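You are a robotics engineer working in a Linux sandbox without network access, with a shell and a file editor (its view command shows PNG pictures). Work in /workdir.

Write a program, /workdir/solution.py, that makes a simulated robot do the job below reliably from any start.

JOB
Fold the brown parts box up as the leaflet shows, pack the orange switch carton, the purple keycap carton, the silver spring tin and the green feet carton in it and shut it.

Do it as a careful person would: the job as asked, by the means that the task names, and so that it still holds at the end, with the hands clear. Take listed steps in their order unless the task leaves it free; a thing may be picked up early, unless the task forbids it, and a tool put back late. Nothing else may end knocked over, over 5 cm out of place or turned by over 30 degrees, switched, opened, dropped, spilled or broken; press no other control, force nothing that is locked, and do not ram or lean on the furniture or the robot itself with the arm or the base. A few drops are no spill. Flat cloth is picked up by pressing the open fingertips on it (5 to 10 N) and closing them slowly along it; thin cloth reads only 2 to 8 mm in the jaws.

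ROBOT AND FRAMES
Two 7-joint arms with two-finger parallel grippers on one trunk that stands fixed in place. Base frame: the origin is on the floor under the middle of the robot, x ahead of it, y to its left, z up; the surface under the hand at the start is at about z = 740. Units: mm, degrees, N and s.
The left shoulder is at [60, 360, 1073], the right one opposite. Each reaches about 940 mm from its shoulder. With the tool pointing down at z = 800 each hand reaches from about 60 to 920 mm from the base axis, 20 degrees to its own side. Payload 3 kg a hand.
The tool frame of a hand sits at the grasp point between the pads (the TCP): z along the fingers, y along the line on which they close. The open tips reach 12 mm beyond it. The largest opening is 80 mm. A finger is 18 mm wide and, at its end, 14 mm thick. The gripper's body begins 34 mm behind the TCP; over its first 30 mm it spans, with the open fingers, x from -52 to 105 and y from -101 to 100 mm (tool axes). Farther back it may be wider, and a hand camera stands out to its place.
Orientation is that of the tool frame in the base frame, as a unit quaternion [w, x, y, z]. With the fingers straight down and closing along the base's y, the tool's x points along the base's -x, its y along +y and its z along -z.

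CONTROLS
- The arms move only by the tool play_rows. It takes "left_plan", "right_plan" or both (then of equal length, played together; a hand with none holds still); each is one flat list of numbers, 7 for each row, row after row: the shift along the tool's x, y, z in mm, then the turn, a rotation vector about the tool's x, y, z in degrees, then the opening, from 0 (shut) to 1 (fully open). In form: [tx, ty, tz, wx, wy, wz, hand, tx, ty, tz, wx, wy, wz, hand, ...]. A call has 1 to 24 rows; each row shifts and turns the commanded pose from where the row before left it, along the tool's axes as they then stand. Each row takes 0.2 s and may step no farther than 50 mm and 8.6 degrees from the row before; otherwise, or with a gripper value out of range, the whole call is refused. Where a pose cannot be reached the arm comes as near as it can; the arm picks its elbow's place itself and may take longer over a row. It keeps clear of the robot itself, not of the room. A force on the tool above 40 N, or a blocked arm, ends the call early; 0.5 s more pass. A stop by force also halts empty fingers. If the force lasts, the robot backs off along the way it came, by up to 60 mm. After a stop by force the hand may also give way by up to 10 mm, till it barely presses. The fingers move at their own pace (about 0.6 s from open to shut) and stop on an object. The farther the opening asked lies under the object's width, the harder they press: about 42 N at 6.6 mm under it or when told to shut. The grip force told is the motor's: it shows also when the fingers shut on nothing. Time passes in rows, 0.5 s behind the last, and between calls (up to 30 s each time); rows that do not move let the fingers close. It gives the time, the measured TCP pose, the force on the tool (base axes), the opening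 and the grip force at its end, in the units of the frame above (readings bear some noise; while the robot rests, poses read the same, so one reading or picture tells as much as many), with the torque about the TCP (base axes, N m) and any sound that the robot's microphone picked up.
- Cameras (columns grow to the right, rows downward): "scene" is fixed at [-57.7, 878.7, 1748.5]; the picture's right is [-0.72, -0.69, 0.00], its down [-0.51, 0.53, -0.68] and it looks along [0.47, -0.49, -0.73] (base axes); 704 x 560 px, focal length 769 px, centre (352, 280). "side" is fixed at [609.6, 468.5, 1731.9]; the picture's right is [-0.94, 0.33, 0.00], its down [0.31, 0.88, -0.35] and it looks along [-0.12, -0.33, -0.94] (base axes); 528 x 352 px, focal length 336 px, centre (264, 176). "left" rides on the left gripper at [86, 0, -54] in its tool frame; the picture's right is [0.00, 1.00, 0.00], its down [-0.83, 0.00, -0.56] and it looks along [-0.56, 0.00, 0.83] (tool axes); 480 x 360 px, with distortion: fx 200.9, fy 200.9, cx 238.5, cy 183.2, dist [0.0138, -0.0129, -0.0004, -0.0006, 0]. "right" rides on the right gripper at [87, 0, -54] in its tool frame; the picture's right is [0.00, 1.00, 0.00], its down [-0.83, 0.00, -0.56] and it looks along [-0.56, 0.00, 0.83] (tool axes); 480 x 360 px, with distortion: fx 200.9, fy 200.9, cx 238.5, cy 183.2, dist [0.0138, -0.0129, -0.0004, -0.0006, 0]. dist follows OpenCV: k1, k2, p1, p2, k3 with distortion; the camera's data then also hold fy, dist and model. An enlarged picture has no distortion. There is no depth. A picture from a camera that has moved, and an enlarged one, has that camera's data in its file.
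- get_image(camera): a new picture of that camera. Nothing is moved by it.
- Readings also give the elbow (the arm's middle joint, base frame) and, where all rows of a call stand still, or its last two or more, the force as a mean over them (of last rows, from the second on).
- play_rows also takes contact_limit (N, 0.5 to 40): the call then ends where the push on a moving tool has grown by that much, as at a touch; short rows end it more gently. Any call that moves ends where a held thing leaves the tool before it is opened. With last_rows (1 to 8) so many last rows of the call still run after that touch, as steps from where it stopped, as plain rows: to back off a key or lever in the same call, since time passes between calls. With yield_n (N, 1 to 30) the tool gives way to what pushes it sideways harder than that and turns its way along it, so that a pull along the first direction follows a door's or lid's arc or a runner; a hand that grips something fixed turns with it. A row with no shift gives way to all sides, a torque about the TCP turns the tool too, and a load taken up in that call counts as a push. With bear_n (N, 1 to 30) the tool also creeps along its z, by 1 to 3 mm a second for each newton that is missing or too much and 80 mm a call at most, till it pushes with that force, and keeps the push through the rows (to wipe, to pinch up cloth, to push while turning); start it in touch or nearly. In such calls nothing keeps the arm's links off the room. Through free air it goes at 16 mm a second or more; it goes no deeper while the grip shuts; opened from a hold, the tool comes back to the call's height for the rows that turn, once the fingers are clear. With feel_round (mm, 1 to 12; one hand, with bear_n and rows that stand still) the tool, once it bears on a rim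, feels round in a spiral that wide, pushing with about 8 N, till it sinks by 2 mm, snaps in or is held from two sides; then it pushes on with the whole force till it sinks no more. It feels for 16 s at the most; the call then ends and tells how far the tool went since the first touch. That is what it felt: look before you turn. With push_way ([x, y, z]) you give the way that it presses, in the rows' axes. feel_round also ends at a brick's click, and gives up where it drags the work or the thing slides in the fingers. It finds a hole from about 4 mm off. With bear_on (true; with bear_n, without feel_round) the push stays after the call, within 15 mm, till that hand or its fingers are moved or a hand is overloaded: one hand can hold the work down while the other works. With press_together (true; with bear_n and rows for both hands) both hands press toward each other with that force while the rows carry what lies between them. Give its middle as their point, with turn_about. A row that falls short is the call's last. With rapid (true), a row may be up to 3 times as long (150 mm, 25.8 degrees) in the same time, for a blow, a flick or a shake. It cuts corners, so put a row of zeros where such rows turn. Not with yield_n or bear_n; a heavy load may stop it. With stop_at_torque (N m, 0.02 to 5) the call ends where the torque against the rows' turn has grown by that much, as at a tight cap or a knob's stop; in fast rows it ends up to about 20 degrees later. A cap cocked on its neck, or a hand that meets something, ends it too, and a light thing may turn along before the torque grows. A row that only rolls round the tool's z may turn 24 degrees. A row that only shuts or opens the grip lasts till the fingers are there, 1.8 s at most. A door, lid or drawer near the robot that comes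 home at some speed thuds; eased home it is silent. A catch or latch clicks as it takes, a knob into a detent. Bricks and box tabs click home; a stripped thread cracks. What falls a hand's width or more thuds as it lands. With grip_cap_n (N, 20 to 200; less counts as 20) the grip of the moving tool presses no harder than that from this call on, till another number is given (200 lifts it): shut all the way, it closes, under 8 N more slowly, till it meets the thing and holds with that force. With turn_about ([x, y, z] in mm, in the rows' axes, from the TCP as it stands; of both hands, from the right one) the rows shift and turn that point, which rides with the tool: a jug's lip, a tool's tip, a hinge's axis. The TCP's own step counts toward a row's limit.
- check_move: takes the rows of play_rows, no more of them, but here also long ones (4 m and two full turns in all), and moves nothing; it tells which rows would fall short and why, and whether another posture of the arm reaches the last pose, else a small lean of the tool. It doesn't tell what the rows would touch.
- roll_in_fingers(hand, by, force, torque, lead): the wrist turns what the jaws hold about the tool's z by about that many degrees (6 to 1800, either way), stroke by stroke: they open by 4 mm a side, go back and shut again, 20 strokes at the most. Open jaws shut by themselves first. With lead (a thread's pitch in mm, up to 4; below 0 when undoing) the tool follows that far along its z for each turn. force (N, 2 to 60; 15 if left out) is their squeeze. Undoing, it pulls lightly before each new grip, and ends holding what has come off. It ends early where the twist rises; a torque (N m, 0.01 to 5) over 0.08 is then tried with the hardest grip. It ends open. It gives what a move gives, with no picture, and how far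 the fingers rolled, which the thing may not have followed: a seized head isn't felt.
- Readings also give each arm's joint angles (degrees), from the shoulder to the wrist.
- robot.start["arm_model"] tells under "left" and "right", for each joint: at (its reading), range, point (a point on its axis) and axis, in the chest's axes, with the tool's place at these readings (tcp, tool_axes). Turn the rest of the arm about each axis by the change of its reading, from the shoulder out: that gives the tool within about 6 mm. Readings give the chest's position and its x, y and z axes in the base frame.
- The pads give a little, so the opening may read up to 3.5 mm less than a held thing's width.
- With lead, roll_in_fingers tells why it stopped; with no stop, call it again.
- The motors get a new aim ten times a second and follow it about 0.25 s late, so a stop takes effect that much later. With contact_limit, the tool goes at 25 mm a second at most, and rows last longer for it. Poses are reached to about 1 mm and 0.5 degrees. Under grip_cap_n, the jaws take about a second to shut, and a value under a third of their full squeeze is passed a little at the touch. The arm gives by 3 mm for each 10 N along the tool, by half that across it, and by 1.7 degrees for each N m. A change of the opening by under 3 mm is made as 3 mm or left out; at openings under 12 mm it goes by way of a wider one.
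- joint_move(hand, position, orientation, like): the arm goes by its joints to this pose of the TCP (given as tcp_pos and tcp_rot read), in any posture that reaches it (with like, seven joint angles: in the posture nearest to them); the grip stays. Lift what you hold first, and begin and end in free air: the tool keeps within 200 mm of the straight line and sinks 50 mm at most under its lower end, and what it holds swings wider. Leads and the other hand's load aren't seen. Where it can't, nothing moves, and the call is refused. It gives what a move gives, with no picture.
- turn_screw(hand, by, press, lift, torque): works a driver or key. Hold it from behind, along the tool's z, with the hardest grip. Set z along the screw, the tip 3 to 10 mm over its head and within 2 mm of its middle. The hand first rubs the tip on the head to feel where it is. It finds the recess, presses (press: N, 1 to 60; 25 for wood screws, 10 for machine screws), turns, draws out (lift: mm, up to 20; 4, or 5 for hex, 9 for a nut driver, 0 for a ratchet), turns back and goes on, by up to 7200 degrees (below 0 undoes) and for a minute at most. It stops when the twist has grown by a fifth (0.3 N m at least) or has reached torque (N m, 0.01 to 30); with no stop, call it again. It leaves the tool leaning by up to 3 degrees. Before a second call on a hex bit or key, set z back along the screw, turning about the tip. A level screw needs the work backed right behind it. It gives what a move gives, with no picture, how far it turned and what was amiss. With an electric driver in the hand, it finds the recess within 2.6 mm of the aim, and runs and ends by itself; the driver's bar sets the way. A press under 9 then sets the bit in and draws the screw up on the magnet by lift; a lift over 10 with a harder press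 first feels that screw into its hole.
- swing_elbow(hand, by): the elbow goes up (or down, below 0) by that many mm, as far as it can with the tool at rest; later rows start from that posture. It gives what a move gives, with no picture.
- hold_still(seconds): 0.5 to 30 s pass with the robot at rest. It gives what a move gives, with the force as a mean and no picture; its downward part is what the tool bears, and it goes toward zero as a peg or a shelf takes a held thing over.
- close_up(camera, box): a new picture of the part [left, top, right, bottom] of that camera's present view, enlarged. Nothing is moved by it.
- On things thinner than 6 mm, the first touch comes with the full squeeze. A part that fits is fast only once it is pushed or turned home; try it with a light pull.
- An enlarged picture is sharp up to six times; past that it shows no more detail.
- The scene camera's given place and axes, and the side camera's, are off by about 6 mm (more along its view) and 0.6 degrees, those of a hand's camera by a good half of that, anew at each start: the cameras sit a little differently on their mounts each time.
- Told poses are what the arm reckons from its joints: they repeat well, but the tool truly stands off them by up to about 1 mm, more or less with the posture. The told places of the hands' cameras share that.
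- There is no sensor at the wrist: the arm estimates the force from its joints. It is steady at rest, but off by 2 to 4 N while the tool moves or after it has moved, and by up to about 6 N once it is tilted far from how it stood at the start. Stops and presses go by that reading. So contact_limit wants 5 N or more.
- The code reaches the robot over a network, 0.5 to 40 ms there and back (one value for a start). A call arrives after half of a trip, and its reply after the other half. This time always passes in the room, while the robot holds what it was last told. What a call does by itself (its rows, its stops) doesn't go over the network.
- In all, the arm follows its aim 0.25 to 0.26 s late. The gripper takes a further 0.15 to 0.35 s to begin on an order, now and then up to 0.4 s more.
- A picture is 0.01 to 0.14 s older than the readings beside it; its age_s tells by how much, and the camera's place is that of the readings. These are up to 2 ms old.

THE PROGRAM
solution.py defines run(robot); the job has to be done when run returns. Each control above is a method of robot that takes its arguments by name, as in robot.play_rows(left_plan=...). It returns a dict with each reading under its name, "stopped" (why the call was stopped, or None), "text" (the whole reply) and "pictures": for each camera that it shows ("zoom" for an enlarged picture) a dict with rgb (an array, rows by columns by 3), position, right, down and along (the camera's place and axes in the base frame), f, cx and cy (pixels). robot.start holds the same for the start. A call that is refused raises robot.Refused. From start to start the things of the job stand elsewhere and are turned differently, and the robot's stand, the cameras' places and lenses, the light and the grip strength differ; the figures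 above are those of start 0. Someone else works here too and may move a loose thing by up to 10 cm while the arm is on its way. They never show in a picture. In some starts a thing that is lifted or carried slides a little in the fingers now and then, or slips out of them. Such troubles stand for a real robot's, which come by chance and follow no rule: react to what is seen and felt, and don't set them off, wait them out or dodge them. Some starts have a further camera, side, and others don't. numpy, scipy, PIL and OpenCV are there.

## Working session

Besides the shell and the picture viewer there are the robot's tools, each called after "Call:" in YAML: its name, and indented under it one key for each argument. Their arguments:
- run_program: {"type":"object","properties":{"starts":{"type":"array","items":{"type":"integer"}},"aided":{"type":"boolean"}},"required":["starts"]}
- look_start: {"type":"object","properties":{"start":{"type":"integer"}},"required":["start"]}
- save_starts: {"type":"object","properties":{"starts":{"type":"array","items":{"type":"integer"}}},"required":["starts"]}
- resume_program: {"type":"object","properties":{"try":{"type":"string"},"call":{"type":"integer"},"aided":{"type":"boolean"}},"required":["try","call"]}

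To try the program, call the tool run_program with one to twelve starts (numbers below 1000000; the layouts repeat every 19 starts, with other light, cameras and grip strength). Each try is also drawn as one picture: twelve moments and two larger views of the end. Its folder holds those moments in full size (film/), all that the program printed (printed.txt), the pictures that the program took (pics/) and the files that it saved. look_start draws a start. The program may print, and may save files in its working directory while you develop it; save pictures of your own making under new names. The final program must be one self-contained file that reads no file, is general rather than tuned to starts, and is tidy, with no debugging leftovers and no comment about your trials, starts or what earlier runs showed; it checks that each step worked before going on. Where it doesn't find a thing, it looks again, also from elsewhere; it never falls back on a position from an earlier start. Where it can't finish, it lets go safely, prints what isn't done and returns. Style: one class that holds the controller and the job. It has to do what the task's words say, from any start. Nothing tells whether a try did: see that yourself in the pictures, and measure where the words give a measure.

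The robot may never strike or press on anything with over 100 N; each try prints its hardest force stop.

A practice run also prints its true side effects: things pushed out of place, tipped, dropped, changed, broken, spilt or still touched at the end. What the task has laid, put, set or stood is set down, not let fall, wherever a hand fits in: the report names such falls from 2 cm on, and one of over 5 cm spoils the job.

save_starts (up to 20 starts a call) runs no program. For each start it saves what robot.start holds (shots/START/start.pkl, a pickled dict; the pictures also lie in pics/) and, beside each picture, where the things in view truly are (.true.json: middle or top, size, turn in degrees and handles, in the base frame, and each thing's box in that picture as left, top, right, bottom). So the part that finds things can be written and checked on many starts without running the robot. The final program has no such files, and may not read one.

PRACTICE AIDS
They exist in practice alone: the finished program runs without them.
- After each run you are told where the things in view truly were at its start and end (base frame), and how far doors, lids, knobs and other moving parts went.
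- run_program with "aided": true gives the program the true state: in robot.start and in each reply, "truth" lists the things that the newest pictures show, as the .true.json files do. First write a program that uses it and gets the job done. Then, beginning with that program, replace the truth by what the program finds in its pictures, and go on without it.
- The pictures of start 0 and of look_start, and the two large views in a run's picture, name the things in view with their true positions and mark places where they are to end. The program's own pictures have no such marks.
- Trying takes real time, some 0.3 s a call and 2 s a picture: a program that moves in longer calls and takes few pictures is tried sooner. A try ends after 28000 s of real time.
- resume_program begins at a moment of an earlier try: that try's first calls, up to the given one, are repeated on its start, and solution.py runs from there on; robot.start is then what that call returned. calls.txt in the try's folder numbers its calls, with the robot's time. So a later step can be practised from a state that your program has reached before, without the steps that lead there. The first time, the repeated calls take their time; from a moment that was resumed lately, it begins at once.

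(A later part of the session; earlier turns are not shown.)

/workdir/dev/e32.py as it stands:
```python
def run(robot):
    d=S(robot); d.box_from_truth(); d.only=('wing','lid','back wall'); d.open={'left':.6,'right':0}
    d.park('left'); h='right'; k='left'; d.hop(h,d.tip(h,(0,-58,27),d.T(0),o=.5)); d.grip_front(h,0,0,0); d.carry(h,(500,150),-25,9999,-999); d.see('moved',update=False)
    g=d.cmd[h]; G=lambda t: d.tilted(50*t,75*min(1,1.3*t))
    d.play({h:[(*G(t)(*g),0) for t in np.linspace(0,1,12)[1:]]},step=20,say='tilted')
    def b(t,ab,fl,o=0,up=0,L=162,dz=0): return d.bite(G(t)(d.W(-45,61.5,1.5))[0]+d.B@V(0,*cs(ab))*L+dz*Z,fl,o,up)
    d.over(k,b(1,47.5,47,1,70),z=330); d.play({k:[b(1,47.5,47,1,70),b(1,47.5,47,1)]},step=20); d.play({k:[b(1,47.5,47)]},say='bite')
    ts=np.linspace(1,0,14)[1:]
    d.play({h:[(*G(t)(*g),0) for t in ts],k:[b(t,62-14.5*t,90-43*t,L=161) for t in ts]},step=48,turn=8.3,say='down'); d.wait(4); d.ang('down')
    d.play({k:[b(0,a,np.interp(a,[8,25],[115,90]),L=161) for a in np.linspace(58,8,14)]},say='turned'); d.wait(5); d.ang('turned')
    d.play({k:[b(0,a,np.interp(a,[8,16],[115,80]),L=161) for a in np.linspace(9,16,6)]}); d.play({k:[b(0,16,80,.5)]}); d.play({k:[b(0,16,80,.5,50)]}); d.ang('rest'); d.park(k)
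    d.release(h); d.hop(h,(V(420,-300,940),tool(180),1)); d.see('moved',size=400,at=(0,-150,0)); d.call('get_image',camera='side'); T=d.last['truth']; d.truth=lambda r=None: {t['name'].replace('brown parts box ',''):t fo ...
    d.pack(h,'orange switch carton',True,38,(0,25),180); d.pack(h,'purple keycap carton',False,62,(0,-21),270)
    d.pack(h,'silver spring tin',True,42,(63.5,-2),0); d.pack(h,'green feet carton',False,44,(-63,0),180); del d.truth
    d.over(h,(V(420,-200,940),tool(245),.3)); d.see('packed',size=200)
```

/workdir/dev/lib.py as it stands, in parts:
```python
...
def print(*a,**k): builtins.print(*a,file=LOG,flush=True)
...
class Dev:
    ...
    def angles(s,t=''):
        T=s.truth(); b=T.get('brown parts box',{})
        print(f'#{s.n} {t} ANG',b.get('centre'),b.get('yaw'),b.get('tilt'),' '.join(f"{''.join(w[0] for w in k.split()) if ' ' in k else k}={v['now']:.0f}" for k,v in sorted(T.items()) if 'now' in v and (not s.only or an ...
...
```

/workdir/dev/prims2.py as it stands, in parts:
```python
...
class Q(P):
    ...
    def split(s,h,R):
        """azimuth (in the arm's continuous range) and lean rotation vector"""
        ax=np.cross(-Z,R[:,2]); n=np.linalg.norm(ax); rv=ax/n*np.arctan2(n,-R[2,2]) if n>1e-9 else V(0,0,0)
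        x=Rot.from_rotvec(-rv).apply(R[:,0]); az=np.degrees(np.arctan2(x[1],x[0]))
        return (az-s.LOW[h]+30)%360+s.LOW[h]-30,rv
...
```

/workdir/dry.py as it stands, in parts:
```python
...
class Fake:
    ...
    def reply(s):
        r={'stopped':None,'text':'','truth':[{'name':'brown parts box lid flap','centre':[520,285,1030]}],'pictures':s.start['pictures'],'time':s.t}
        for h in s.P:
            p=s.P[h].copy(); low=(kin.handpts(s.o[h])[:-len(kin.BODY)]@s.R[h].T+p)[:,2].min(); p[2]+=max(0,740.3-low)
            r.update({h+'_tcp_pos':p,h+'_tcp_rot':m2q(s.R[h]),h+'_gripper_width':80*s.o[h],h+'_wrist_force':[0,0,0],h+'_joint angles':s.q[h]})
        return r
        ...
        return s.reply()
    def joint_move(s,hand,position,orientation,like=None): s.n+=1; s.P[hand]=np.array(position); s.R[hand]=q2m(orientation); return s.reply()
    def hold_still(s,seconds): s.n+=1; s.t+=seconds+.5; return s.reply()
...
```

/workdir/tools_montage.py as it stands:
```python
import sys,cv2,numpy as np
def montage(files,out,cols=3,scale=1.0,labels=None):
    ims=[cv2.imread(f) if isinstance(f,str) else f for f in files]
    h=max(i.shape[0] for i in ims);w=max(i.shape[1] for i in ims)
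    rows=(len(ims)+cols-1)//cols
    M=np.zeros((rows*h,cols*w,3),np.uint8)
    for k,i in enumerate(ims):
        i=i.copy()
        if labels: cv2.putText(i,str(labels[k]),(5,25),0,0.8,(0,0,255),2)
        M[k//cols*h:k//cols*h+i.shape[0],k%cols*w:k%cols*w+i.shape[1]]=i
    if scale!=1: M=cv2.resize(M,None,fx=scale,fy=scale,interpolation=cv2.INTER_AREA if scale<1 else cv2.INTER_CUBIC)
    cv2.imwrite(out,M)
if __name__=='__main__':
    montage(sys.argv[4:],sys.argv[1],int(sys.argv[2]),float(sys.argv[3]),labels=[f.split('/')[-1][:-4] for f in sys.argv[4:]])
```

```bash
mkdir -p /workdir/src && cd /workdir && cat > src/a_head.py <<'EOF'
"""Fold the brown parts box, pack the four parts in it and shut it.

The hand cameras find the box by fitting a jointed model of the blank to its outline. The same fit
tells after each step how far each panel stands, so a step is repeated until it is seen to be done.

Box frame: origin on the table under the middle of the floor, X along the long wall, Y toward the lid.
A pose is (TCP position, tool axes as columns, opening in mm). Lengths are in mm, angles in degrees.
"""
import itertools

import cv2
import numpy as np
from scipy.spatial.transform import Rotation

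X, Y, Z = np.eye(3)
TABLE = 740.0
CARD = 3.0
HANDS = {'left': 1, 'right': -1}
TIP = 12.0
OPEN = 80.0


def vec(*values):
    return np.array(values, float)


def circle(angle):
    return vec(np.cos(np.radians(angle)), np.sin(np.radians(angle)))


def heading(azimuth):
    return vec(*circle(azimuth), 0)


def wrap(angle, middle=0):
    return (angle - middle + 180) % 360 + middle - 180


def rot(axis, angle=1.0):
    return cv2.Rodrigues(np.radians(angle) * np.asarray(axis, float))[0]


def rotvec(R):
    return np.degrees(Rotation.from_matrix(R).as_rotvec())


def tool(camera, toward=0, lean=0):
    """Fingers down, the camera at the azimuth `camera`, the body leaning to the azimuth `toward`."""
    return rot(heading(toward + 90), lean) @ rot(Z, camera) @ np.diag([1.0, -1, -1])


def tip(point, R, opening, x=0.0, y=0.0):
    """The pose that puts the spot (x, y) of the fingertips' plane at `point`."""
    return np.asarray(point, float) - R @ vec(x, y, TIP), R, opening


def pad(point, R, opening, finger):
    """The pose that puts the pad's end of the finger at the azimuth `finger` at `point`."""
    return tip(point, R, opening, y=np.sign(R[:, 1] @ heading(finger)) * opening / 2)


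def against(point, normal, R):
    """The pose in which the shut fingertips touch the card at `point` from the side `normal`."""
    corners = np.array([(x, y, 0) for x in (-8.5, 8.5) for y in (-13, 13)]) @ R.T
    return tip(point + normal * (CARD / 2 - 0.4 - (corners @ normal).min()), R, 0)


def shifted(pose, by, opening=None):
    return pose[0] + by, pose[1], pose[2] if opening is None else opening


def prism(outline, bottom, top):
    return np.array([(x, y, z) for z in (bottom, top) for x, y in outline], float)


def block(xs, ys, zs):
    return np.array(list(itertools.product(xs, ys, zs)), float)


def blank():
    """For each panel: its parent, a point of its crease, the azimuth it points to, its corners."""
    def strip(x0, y0, x1, y1):
        return [(-x0, y0), (x0, y0), (x1, y1), (-x1, y1)]

    panels = {
        'floor': (None, (0, 0), 0, strip(96.5, -61.5, 96.5, 61.5)),
        'front wall': ('floor', (0, -61.5), 270, strip(96.5, -61.5, 96.5, -110.8)),
        'wall top': ('front wall', (0, -110.8), 270, strip(92, -110.8, 92, -117.5)),
        'inner wall': ('wall top', (0, -117.5), 270, strip(92, -117.5, 89.5, -163)),
        'back wall': ('floor', (0, 61.5), 90, strip(96.5, 61.5, 96.5, 110.5)),
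        'lid': ('back wall', (0, 110.5), 90, strip(92, 110.5, 92, 223.5)),
        'lid flap': ('lid', (0, 223.5), 90, strip(88, 223.5, 77, 264))}
    for side, s in (('left', -1), ('right', 1)):
        half = {
            'side': ('floor', (96.5, 0), 90 - 90 * s, [(96.5, -58), (146, -58), (146, 58), (96.5, 58)]),
            'front ear': (f'{side} side', (121, -58), 270,
                          [(98.5, -58), (144.5, -58), (144.5, -98), (134.5, -116.8), (98.5, -116.8)]),
            'back ear': (f'{side} side', (121, 58), 90,
                         [(98.5, 58), (144.5, 58), (144.5, 94), (134.5, 113), (98.5, 113)]),
            'lid wing': ('lid', (92, 167), 90 - 90 * s,
                         [(92, 117), (106, 124), (118, 138), (133.5, 163), (133.5, 201), (92, 217)])}
        for name, (parent, (x, y), azimuth, outline) in half.items():
            panels[f'{side} {name}'] = parent, (s * x, y), azimuth, [(s * x, y) for x, y in outline]
    return {name: (parent, vec(*crease, CARD / 2), azimuth, prism(outline, 0, CARD))
            for name, (parent, crease, azimuth, outline) in panels.items()}


def gripper(opening):
    """The blocks that enclose a hand, in its tool frame."""
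    fingers = [block((-x, x), (s * opening / 2, s * (opening / 2 + y)), z)
               for s in (-1, 1) for x, y, z in ((9, 14, (-6, TIP)), (11, 26, (-34, -6)))]
    return fingers + [block((-21, 21), (-101, 101), (-112, -34))]


PANELS = blank()
CREASES = [name for name in PANELS if name != 'floor']


class Setback(Exception):
    """A step did not go as planned and may be tried again."""


class Impasse(Exception):
    """The job cannot be finished."""
EOF
cat > src/b_motion.py <<'EOF'


class BoxPacker:
    def __init__(self, robot):
        self.robot = robot
        self.readings = dict(robot.start)
        self.aim = {hand: self.measured(hand) for hand in HANDS}
        self.clicks = 0
        self.mount = {hand: np.zeros(6) for hand in HANDS}
        self.white = {}
        self.box = None
        self.angle = dict.fromkeys(CREASES, 0.0)

    # ---------------------------------------------------------------- moving

    def call(self, control, **arguments):
        try:
            reply = getattr(self.robot, control)(**arguments)
        except self.robot.Refused as why:
            raise Setback(f'{control} was refused: {why}') from None
        self.readings.update(reply)
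        self.clicks += str(reply.get('heard')).count('click')
        return reply

    def wait(self, seconds):
        self.call('hold_still', seconds=seconds)

    def measured(self, hand):
        w, *xyz = self.readings[f'{hand}_tcp_rot']
        return (vec(*self.readings[f'{hand}_tcp_pos']), Rotation.from_quat([*xyz, w]).as_matrix(),
                float(np.clip(self.readings[f'{hand}_gripper_width'], 0, OPEN)))

    def width(self, hand):
        return self.measured(hand)[2]

    def lag(self, hand):
        """How far the hand stands off its aim, in box axes: the arm gives to what pushes it."""
        return rot(Z, -self.box[2]) @ (self.measured(hand)[0] - self.aim[hand][0])

    def resync(self, hand):
        self.aim[hand] = *self.measured(hand)[:2], self.aim[hand][2]

    def at(self, point, box=None):
        x, y, yaw = self.box if box is None else box
        return vec(x, y, TABLE) + np.asarray(point, float) @ rot(Z, yaw).T

    def to_base(self, pose, box=None):
        return self.at(pose[0], box), rot(Z, (self.box if box is None else box)[2]) @ pose[1], pose[2]

    def to_box(self, pose):
        back = rot(Z, -self.box[2])
        return back @ (pose[0] - self.at((0, 0, 0))), back @ pose[1], pose[2]

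    def play(self, ways, step=45.0, may_lose=False):
        """Take each hand through its base-frame poses, in rows of at most `step`."""
        stations = {}
        for hand, way in ways.items():
            stations[hand] = []
            for (p, R, _), (q, S, opening) in zip([self.aim[hand], *way], way):
                turn = rotvec(R.T @ S)
                n = int(max(np.linalg.norm(q - p) / step, np.linalg.norm(turn) / 8.3, 1e-3) + 0.9999)
                stations[hand] += [(p + (q - p) * k / n, R @ rot(turn, k / n), opening) for k in range(1, n + 1)]
        total = max(map(len, stations.values()))
        done = 0
        while done < total:
            plans = {}
            for hand, way in stations.items():
                plans[f'{hand}_plan'] = plan = []
                for k in range(done, min(done + 24, total)):
                    p, R, _ = self.aim[hand]
                    q, S, opening = self.aim[hand] = way[min(k, len(way) - 1)]
                    plan += [float(v) for v in (*(q - p) @ R, *rotvec(R.T @ S), opening / OPEN)]
            reply = self.call('play_rows', **plans)
            trouble = reply['stopped'] or next((f'{key} {reply[key]}' for key in reply if 'out of reach' in key), None)
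            if not trouble:
                done += 24
                continue
            for hand in ways:
                self.resync(hand)
            if not (may_lose and 'left the tool' in trouble):
                raise Setback(trouble)
            done += next(int(word) for word in trouble.split() if word.isdigit())

    def move(self, hand, poses, step=45.0, may_lose=False):
        """Take one hand through box-frame poses."""
        self.play({hand: [self.to_base(pose) for pose in poses]}, step, may_lose)

    def nudge(self, hand, by=(0, 0, 0), opening=None, step=45.0):
        self.play({hand: [shifted(self.aim[hand], vec(*by), opening)]}, step)

    @staticmethod
    def bearing(hand, point):
        """The distance and the azimuth of a point from the hand's shoulder."""
        x, y = point[0] - 60, point[1] - 360 * HANDS[hand]
        return np.hypot(x, y), np.degrees(np.arctan2(y, x))

    def wrist(self, hand, pose):
        """A base-frame pose as the camera's azimuth, the lean and the wrist's roll from its mid-range."""
        point, R, _ = pose
        axis = np.cross(-Z, R[:, 2])
        lean = axis / max(np.linalg.norm(axis), 1e-9) * np.degrees(np.arccos(np.clip(-R[2, 2], -1, 1)))
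        x, y, _ = rot(-lean) @ R[:, 0]
        middle = self.bearing(hand, point - 310 * R[:, 2])[1] + 180 - 45 * HANDS[hand]
        azimuth = wrap(np.degrees(np.arctan2(y, x)), middle)
        return azimuth, lean, azimuth - middle

    def route(self, hand, pose, height):
        """Poses that rise to `height` and cross over to above a base-frame pose, rolling the way the wrist can."""
        here = self.aim[hand]
        a, b = (vec(*p[:2], max(p[2], TABLE + height)) for p in (here[0], pose[0]))
        (azimuth0, lean0, _), (azimuth1, lean1, _) = self.wrist(hand, here), self.wrist(hand, pose)
        turn = abs(azimuth1 - azimuth0) + np.linalg.norm(lean1 - lean0)
        rows = int(max(np.linalg.norm(b - a) / 44, turn / 8)) + 1
        way = [(a, here[1], here[2])] if a[2] > here[0][2] + 1 else []
        for t in np.linspace(0, 1, rows + 1)[1:]:
            R = rot(lean0 + (lean1 - lean0) * t) @ tool(azimuth0 + (azimuth1 - azimuth0) * t)
            way.append((a + (b - a) * t, R, pose[2]))
        return way

    def travel(self, goals, height=88):
        self.play({hand: self.route(hand, pose, height) for hand, pose in goals.items()})

    def hover(self, hand, pose, height=88):
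        """Go over a box-frame pose."""
        self.travel({hand: self.to_base(pose)}, height)

    def rise(self, hand, height=88):
        self.nudge(hand, Z * max(0, TABLE + height - self.aim[hand][0][2]))

    def settle(self, hand):
        """Bring the arm back to its plain posture, elbow up, where the hand stands."""
        point, R, opening = self.aim[hand]
        side = HANDS[hand]
        swing = -side * self.bearing(hand, point - 310 * R[:, 2])[1]
        roll = side * self.wrist(hand, self.aim[hand])[2] - 45
        *xyz, w = Rotation.from_matrix(R).as_quat().tolist()
        reply = self.call('joint_move', hand=hand, position=point.tolist(), orientation=[w, *xyz],
                          like=[float(swing), 10, 0, 115, 0, 60, float(roll)])
        if reply['stopped']:
            self.resync(hand)
            raise Setback(reply['stopped'])
EOF
cat > src/c_vision.py <<'EOF'

    # ---------------------------------------------------------------- seeing

    def photograph(self, hand):
        """A picture without distortion, with the parts that the robot hides marked."""
        picture = self.call('get_image', camera=hand)['pictures'][hand]
        K = np.array([[picture['f'], 0, picture['cx']], [0, picture.get('fy', picture['f']), picture['cy']], [0, 0, 1]])
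        rgb = np.asarray(picture['rgb'], np.float32)
        maps = cv2.initUndistortRectifyMap(K, np.asarray(picture.get('dist', np.zeros(5)), float), None, K,
                                           rgb.shape[1::-1], cv2.CV_32FC1)
        view = {'hand': hand, 'K': K, 'eye': vec(*picture['position']),
                'axes': np.array([picture[key] for key in ('right', 'down', 'along')], float),
                'rgb': cv2.remap(rgb, *maps, cv2.INTER_LINEAR, borderMode=cv2.BORDER_REPLICATE)}
        robot = []
        for which in HANDS:
            point, R, opening = self.measured(which)
            parts = gripper(opening)
            if which != hand:
                parts += [block((-55, 110), (-20, 20), (-90, -42)), block((-70, 70), (-70, 90), (-360, -108))]
            robot += [part @ R.T + point for part in parts]
        view['hidden'] = cv2.dilate(self.silhouette(view, robot), np.ones((9, 9), np.uint8)) > 0
        if hand not in self.white:
            self.white[hand] = self.table_colour(view)
        red, green, blue = np.moveaxis(view['rgb'] / self.white[hand], -1, 0)
        view['plain'] = ((blue - 0.62 * red) / 0.38).astype(np.float32)
        red, green, blue = (cv2.GaussianBlur(c, (0, 0), 0.8) for c in (red, green, blue))
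        warmth = (red - blue) / (red + green + blue + 0.05)
        view['card'] = (warmth > 0.065) & (warmth < 0.33) & (green < red) & (green > blue) & (red > 0.12)
        return view

    def table_colour(self, view):
        spots = block(np.arange(400, 760, 6), np.arange(-350, 560, 6), [TABLE])
        rgb = self.sample(view, view['rgb'], spots)[self.visible(view, spots)]
        warmth = (rgb[:, 0] - rgb[:, 2]) / (rgb.sum(1) + 1)
        grey = (warmth > -0.08) & (warmth < 0.1) & (rgb.min(1) > 60)
        if grey.sum() < 100:
            raise Setback('the table is not in view')
        return np.median(rgb[grey & (warmth <= np.percentile(warmth[grey], 70))], 0)

    def to_camera(self, view, points, mount=None):
        mount = self.mount[view['hand']] if mount is None else mount
        return ((points - view['eye']) @ view['axes'].T - mount[:3]) @ rot(mount[3:])

    def project(self, view, points, mount=None):
        local = self.to_camera(view, points, mount)
        return (local / np.maximum(local[..., 2:], 1e-3)) @ view['K'][:2].T

    @staticmethod
    def lookup(image, pixels, outside=0):
        """An image's values at pixel coordinates of any shape."""
        flat = np.clip(pixels, -9999, 9999).astype(np.float32).reshape(-1, 2)
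        rows = np.resize(flat, (len(flat) // 1000 + 1, 1000, 2))
        values = cv2.remap(image.astype(np.float32), rows, None, cv2.INTER_LINEAR, borderValue=outside)
        return values.reshape(-1, *image.shape[2:])[:len(flat)].reshape(pixels.shape[:-1] + image.shape[2:])

    def sample(self, view, image, points):
        return self.lookup(image, self.project(view, points))

    def visible(self, view, points):
        return self.sample(view, ~view['hidden'], points) > 0.99

    def rim(self, view, solid):
        """The corners of a convex solid's outline in a view, as weights of the solid's own corners."""
        depth = self.to_camera(view, solid)[:, 2] - 15
        own = np.eye(len(solid))
        weights = [*own[depth > 0], *((depth[i] * own[j] - depth[j] * own[i]) / (depth[i] - depth[j])
                                      for i in np.flatnonzero(depth > 0) for j in np.flatnonzero(depth <= 0))]
        if len(weights) < 3:
            return own[:0]
        weights = np.array(weights)
        pixels = self.project(view, weights @ solid).astype(np.float32)
        return weights[cv2.convexHull(pixels, returnPoints=False).ravel()]

    def silhouette(self, view, solids):
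        mask = np.zeros(view['rgb'].shape[:2], np.uint8)
        for solid in solids:
            corners = self.rim(view, solid) @ solid
            if len(corners) > 2:
                cv2.fillPoly(mask, [np.round(8 * self.project(view, corners)).astype(np.int32)], 1, shift=3)
        return mask

    def outline(self, view, solids, cover):
        """Spots along the visible outline of solids, as weights of all their corners, and its normals."""
        starts = np.cumsum([0, *map(len, solids)])
        spots, normals = [np.zeros((0, starts[-1]))], [np.zeros((0, 2))]
        for solid, start in zip(solids, starts):
            rim = self.rim(view, solid)
            pixels = self.project(view, rim @ solid)
            for i in range(len(rim)):
                count = round(np.linalg.norm((rim[i] - rim[i - 1]) @ solid) / 4)
                du, dv = pixels[i] - pixels[i - 1]
                if count and np.hypot(du, dv) > 1:
                    t = (np.arange(count)[:, None] + 0.5) / count
                    spots.append(np.zeros((count, starts[-1])))
                    spots[-1][:, start:start + len(solid)] = rim[i - 1] + (rim[i] - rim[i - 1]) * t
                    normals.append(np.tile(vec(dv, -du) / np.hypot(du, dv), (count, 1)))
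        spots, normals = np.vstack(spots), np.vstack(normals)
        across = self.project(view, spots @ np.vstack(solids))[:, None] + normals[:, None] * vec(-3, 2, 4)[:, None]
        free = (self.lookup(self.silhouette(view, solids), across[:, 1:]) < 0.3).all(1)
        free &= (self.lookup(cover, across, outside=1) < 0.01).all(1)
        return spots[free], normals[free]

    def edges(self, image, pixels, normals, reach):
        """How far along each normal the image steps up from about 0 toward 1; NaN where it does not."""
        offsets = np.arange(-reach - 2.5, reach + 2.6, 0.5)
        line = self.lookup(image, pixels[:, None] + normals[:, None] * offsets[:, None], outside=np.nan)
        inside, outside, slope = line[:, :-10], line[:, 10:], line[:, 7:-3] - line[:, 3:-7]
        offsets = offsets[5:-5]
        good = (outside - inside > 0.3) & (inside < 0.45 * outside)
        merit = np.where(good, np.nan_to_num(slope) * (1 - 0.3 * (offsets / reach) ** 2), 0)
        near = np.abs(offsets - offsets[merit.argmax(1), None]) < 1.1
        weight = np.where(near, np.maximum(np.nan_to_num(slope), 0) ** 3, 0)
        return np.where(merit.max(1) > 0.12, weight @ offsets / (weight.sum(1) + 1e-9), np.nan)

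    def fit(self, views, shape, start, spread, image='plain', reaches=(9, 5, 3, 3), mounts=False):
        """Adjust the values of shape(values), a list of convex solids, till its outline lies on the edges.

        With `mounts` the last twelve values are the errors of the two cameras' mounts.
        Gives the values and, for each view, how many outline spots were found and how many looked for.
        """
        def mount(values, view):
            return values[-12:].reshape(2, 6)[list(HANDS).index(view['hand'])] if mounts else None

        start, spread = np.array(start, float), np.array(spread, float)
        values = start.copy()
        for reach in reaches:
            solids = shape(values)
            trials = [(trial, np.vstack(shape(trial))) for trial in values + 0.05 * np.eye(len(values))]
            slopes, misses, tally = [np.zeros((0, len(values)))], [[]], []
            for view in views:
                spots, normals = self.outline(view, solids, view.get('cover', view['hidden']))
                pixels = self.project(view, spots @ np.vstack(solids))
                miss = self.edges(view[image], pixels, normals, reach)
                found = np.isfinite(miss)
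                moves = [((self.project(view, spots[found] @ corners, mount(trial, view)) - pixels[found])
                          * normals[found]).sum(1) / 0.05 for trial, corners in trials]
                slopes.append(np.array(moves).T)
                misses.append(miss[found])
                tally.append(((np.abs(miss[found]) < 1.5).sum(), len(miss)))
            slope, miss, change = np.vstack(slopes), np.concatenate(misses), np.zeros(len(values))
            for scale in (reach / 2, reach / 4, reach / 6):
                weight = 0.4 / (1 + ((miss - slope @ change) / scale) ** 2)
                change = np.linalg.solve(slope.T * weight @ slope + np.diag(spread ** -2),
                                         slope.T @ (weight * miss) + (start - values) / spread ** 2)
            values += change
            if mounts:
                self.mount = dict(zip(HANDS, values[-12:].reshape(2, 6).copy()))
        return values, np.array(tally)

    def panels(self, box, angle):
        """The corners of all panels in the base frame."""
        placed = {'floor': (rot(Z, box[2]), vec(*box[:2], TABLE))}
        for name in CREASES:
            parent, crease, azimuth, _ = PANELS[name]
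            R, origin = placed[parent]
            fold = rot(heading(azimuth - 90), angle[name])
            placed[name] = R @ fold, origin + R @ (crease - fold @ crease)
        return [PANELS[name][3] @ R.T + origin for name, (R, origin) in placed.items()]

    def fit_box(self, views, spread=(6, 6, 3), reaches=(9, 5, 3, 3)):
        """The box's place and the angles of its raised panels, with the tally of the fit."""
        raised = [name for name in CREASES if self.angle[name] > 0]

        def shape(values):
            return self.panels(values, {**self.angle, **dict(zip(raised, values[3:]))})

        values, tally = self.fit(views, shape, [*self.box, *(self.angle[name] for name in raised)],
                                 [*spread, *[4] * len(raised)], reaches=reaches)
        return values[:3], dict(zip(raised, np.maximum(values[3:], 0))), tally.sum(0)

    def mismatch(self, views, angle):
        """How many pixels tell against the box having these angles."""
        solids = self.panels(self.box, {**self.angle, **angle})
        return sum(((self.silhouette(view, solids) != view['card']) & ~view['hidden']).sum() for view in views)

    def search_box(self, views):
        """Look for the box all over the table, at any turn, by the shadow it would cast from each camera."""
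        cell, half = 5, 70
        xs, ys = np.arange(-150, 1300, cell), np.arange(-700, 1100, cell)
        spots = block(xs, ys, [TABLE]).reshape(len(xs), len(ys), 3)
        on_table = (spots[..., 0] > 200) & (spots[..., 0] < 950)
        maps = [((2 * self.sample(view, view['card'], spots) - 1) * self.visible(view, spots) * on_table)
                .astype(np.float32) for view in views]
        best = -np.inf
        centre = vec(520, 200) if self.box is None else self.box[:2]
        for yaw in range(-180, 180, 3):
            score = 0
            for view, seen in zip(views, maps):
                shadow = np.zeros((2 * half + 1, 2 * half + 1), np.uint8)
                for solid in self.panels((*centre, yaw), self.angle):
                    rays = solid - view['eye']
                    cast = (view['eye'] + rays * (TABLE - view['eye'][2]) / rays[:, 2:])[:, :2]
                    corners = np.round((cast - centre)[:, ::-1] / cell + half).astype(np.int32)
                    cv2.fillPoly(shadow, [cv2.convexHull(corners)], 1)
                pattern = 2.0 * shadow - cv2.dilate(shadow, np.ones((13, 13), np.uint8))
                score = score + cv2.matchTemplate(seen, pattern.astype(np.float32), cv2.TM_CCORR)
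            i, j = np.unravel_index(score.argmax(), score.shape)
            if score[i, j] > best:
                best, place = score[i, j], vec(xs[i + half], ys[j + half], yaw)
        return place
EOF
cat > vt.py <<'EOF'
"""offline vision test helpers"""
import json,glob,pickle,numpy as np,cv2,time
np.set_printoptions(precision=1,suppress=True,linewidth=200)
exec(''.join(open(f).read() for f in sorted(glob.glob('src/*.py'))))
class Fake:
    class Refused(Exception): pass
    def __init__(s,st): s.start=st
    def get_image(s,camera): return s.start
def draw(b,v,solids,scale=2,cover=None):
    im=cv2.resize(v['rgb'].clip(0,255).astype('u1')[...,::-1].copy(),None,fx=scale,fy=scale,interpolation=cv2.INTER_CUBIC)
    im[cv2.resize(v['hidden'].astype('u1'),None,fx=scale,fy=scale)>0]//=2
    sp,n=b.outline(v,solids,v.get('cover',v['hidden'])); px=b.project(v,sp@np.vstack(solids)); m=b.edges(v[cover or 'plain'],px,n,3)
    for p,e in zip(px,m): cv2.circle(im,tuple(np.round(((p+.5)*scale-.5)*8).astype(int)),10,(0,255,0) if abs(e)<1.5 else (0,0,255),-1,shift=3)
    return im
EOF
cat > tmp/t1.py <<'EOF'
exec(open('vt.py').read())
from tools_montage import montage
ims=[]
for s in range(19):
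    T={}
    for f in glob.glob(f'shots/{s}/pics/*.true.json'):
        for t in json.load(open(f))['things']: T[t['name']]=t
    st=pickle.load(open(f'shots/{s}/start.pkl','rb')); t=T['brown parts box']
    b=BoxPacker(Fake(st)); t0=time.time(); vs=[b.photograph('left')]
    b.box=b.search_box(vs); t1=time.time(); c=b.box.copy(); b.box,_,tal=b.fit_box(vs)
    print(s,c-[*t['centre'][:2],t['yaw']],b.box-[*t['centre'][:2],t['yaw']],tal,f'{t1-t0:.1f} {time.time()-t1:.1f}')
    ims.append(draw(b,vs[0],b.panels(b.box,b.angle)))
montage([ims[i] for i in(2,7,12,18)],'tmp/a.png',2,.8,[2,7,12,18])
EOF
PYTHONPATH=. python3 tmp/t1.py
```

```text
Traceback (most recent call last):
  File "/workdir/tmp/t1.py", line 1, in <module>
    exec(open('vt.py').read())
    ~~~~^^^^^^^^^^^^^^^^^^^^^^
  File "<string>", line 2, in <module>
ModuleNotFoundError: No module named 'cv2'
```

```bash
cd /workdir && echo $PYTHONPATH; cp tmp/t1.py t1.py && python3 t1.py
```

```text
0 [4. 3. 1.] [ 2.7 -0.3  0.2] [326 359] 0.3 0.0
1 [-2. -8. -2.] [-4.6 -6.4  0.1] [110 148] 0.3 0.0
2 [-4. -7. -1.] [ 0.9 -5.7 -0. ] [149 322] 0.3 0.0
3 [ 3. -2.  1.] [ 2.8 -2.3  0.2] [306 316] 0.3 0.0
4 [ 1. -4.  0.] [ 3.9 -3.6 -0.2] [205 231] 0.3 0.0
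5 [-2. -1. -1.] [-10.   -3.7  -0.6] [130 325] 0.3 0.0
6 [-1. -1.  0.] [ 0.5 -3.2 -0.2] [189 255] 0.3 0.0
7 [-5. -3.  0.] [-3.6 -3.2 -0.4] [324 337] 0.3 0.0
8 [ 0. -2. -1.] [ 0.  -2.4  0.1] [190 244] 0.2 0.0
9 [ 0. -2.  1.] [ 1.5 -0.5  0.1] [170 178] 0.2 0.0
10 [3. 2. 0.] [ 5.9 -2.7  0.5] [160 244] 0.2 0.0
11 [-1.  1.  1.] [-3.  -1.8 -0.2] [172 246] 0.2 0.0
12 [-2. -2. -1.] [-1.  -3.6  0.2] [245 273] 0.3 0.0
13 [-4. -3.  1.] [-5.  -1.6  0.3] [239 255] 0.2 0.0
14 [-1. -5. -1.] [-1.5 -5.7  0.2] [242 303] 0.3 0.0
15 [-6. -2.  0.] [-4.7 -2.9 -0.7] [317 349] 0.3 0.0
16 [-5.  2. -1.] [-1.3 -0.7 -0.6] [208 214] 0.3 0.0
17 [ 1.  2. -2.] [ 2.  -0.3 -0.5] [183 205] 0.3 0.0
18 [ 1. -1. -1.] [ 0.4 -0.  -0.7] [249 270] 0.3 0.0
```

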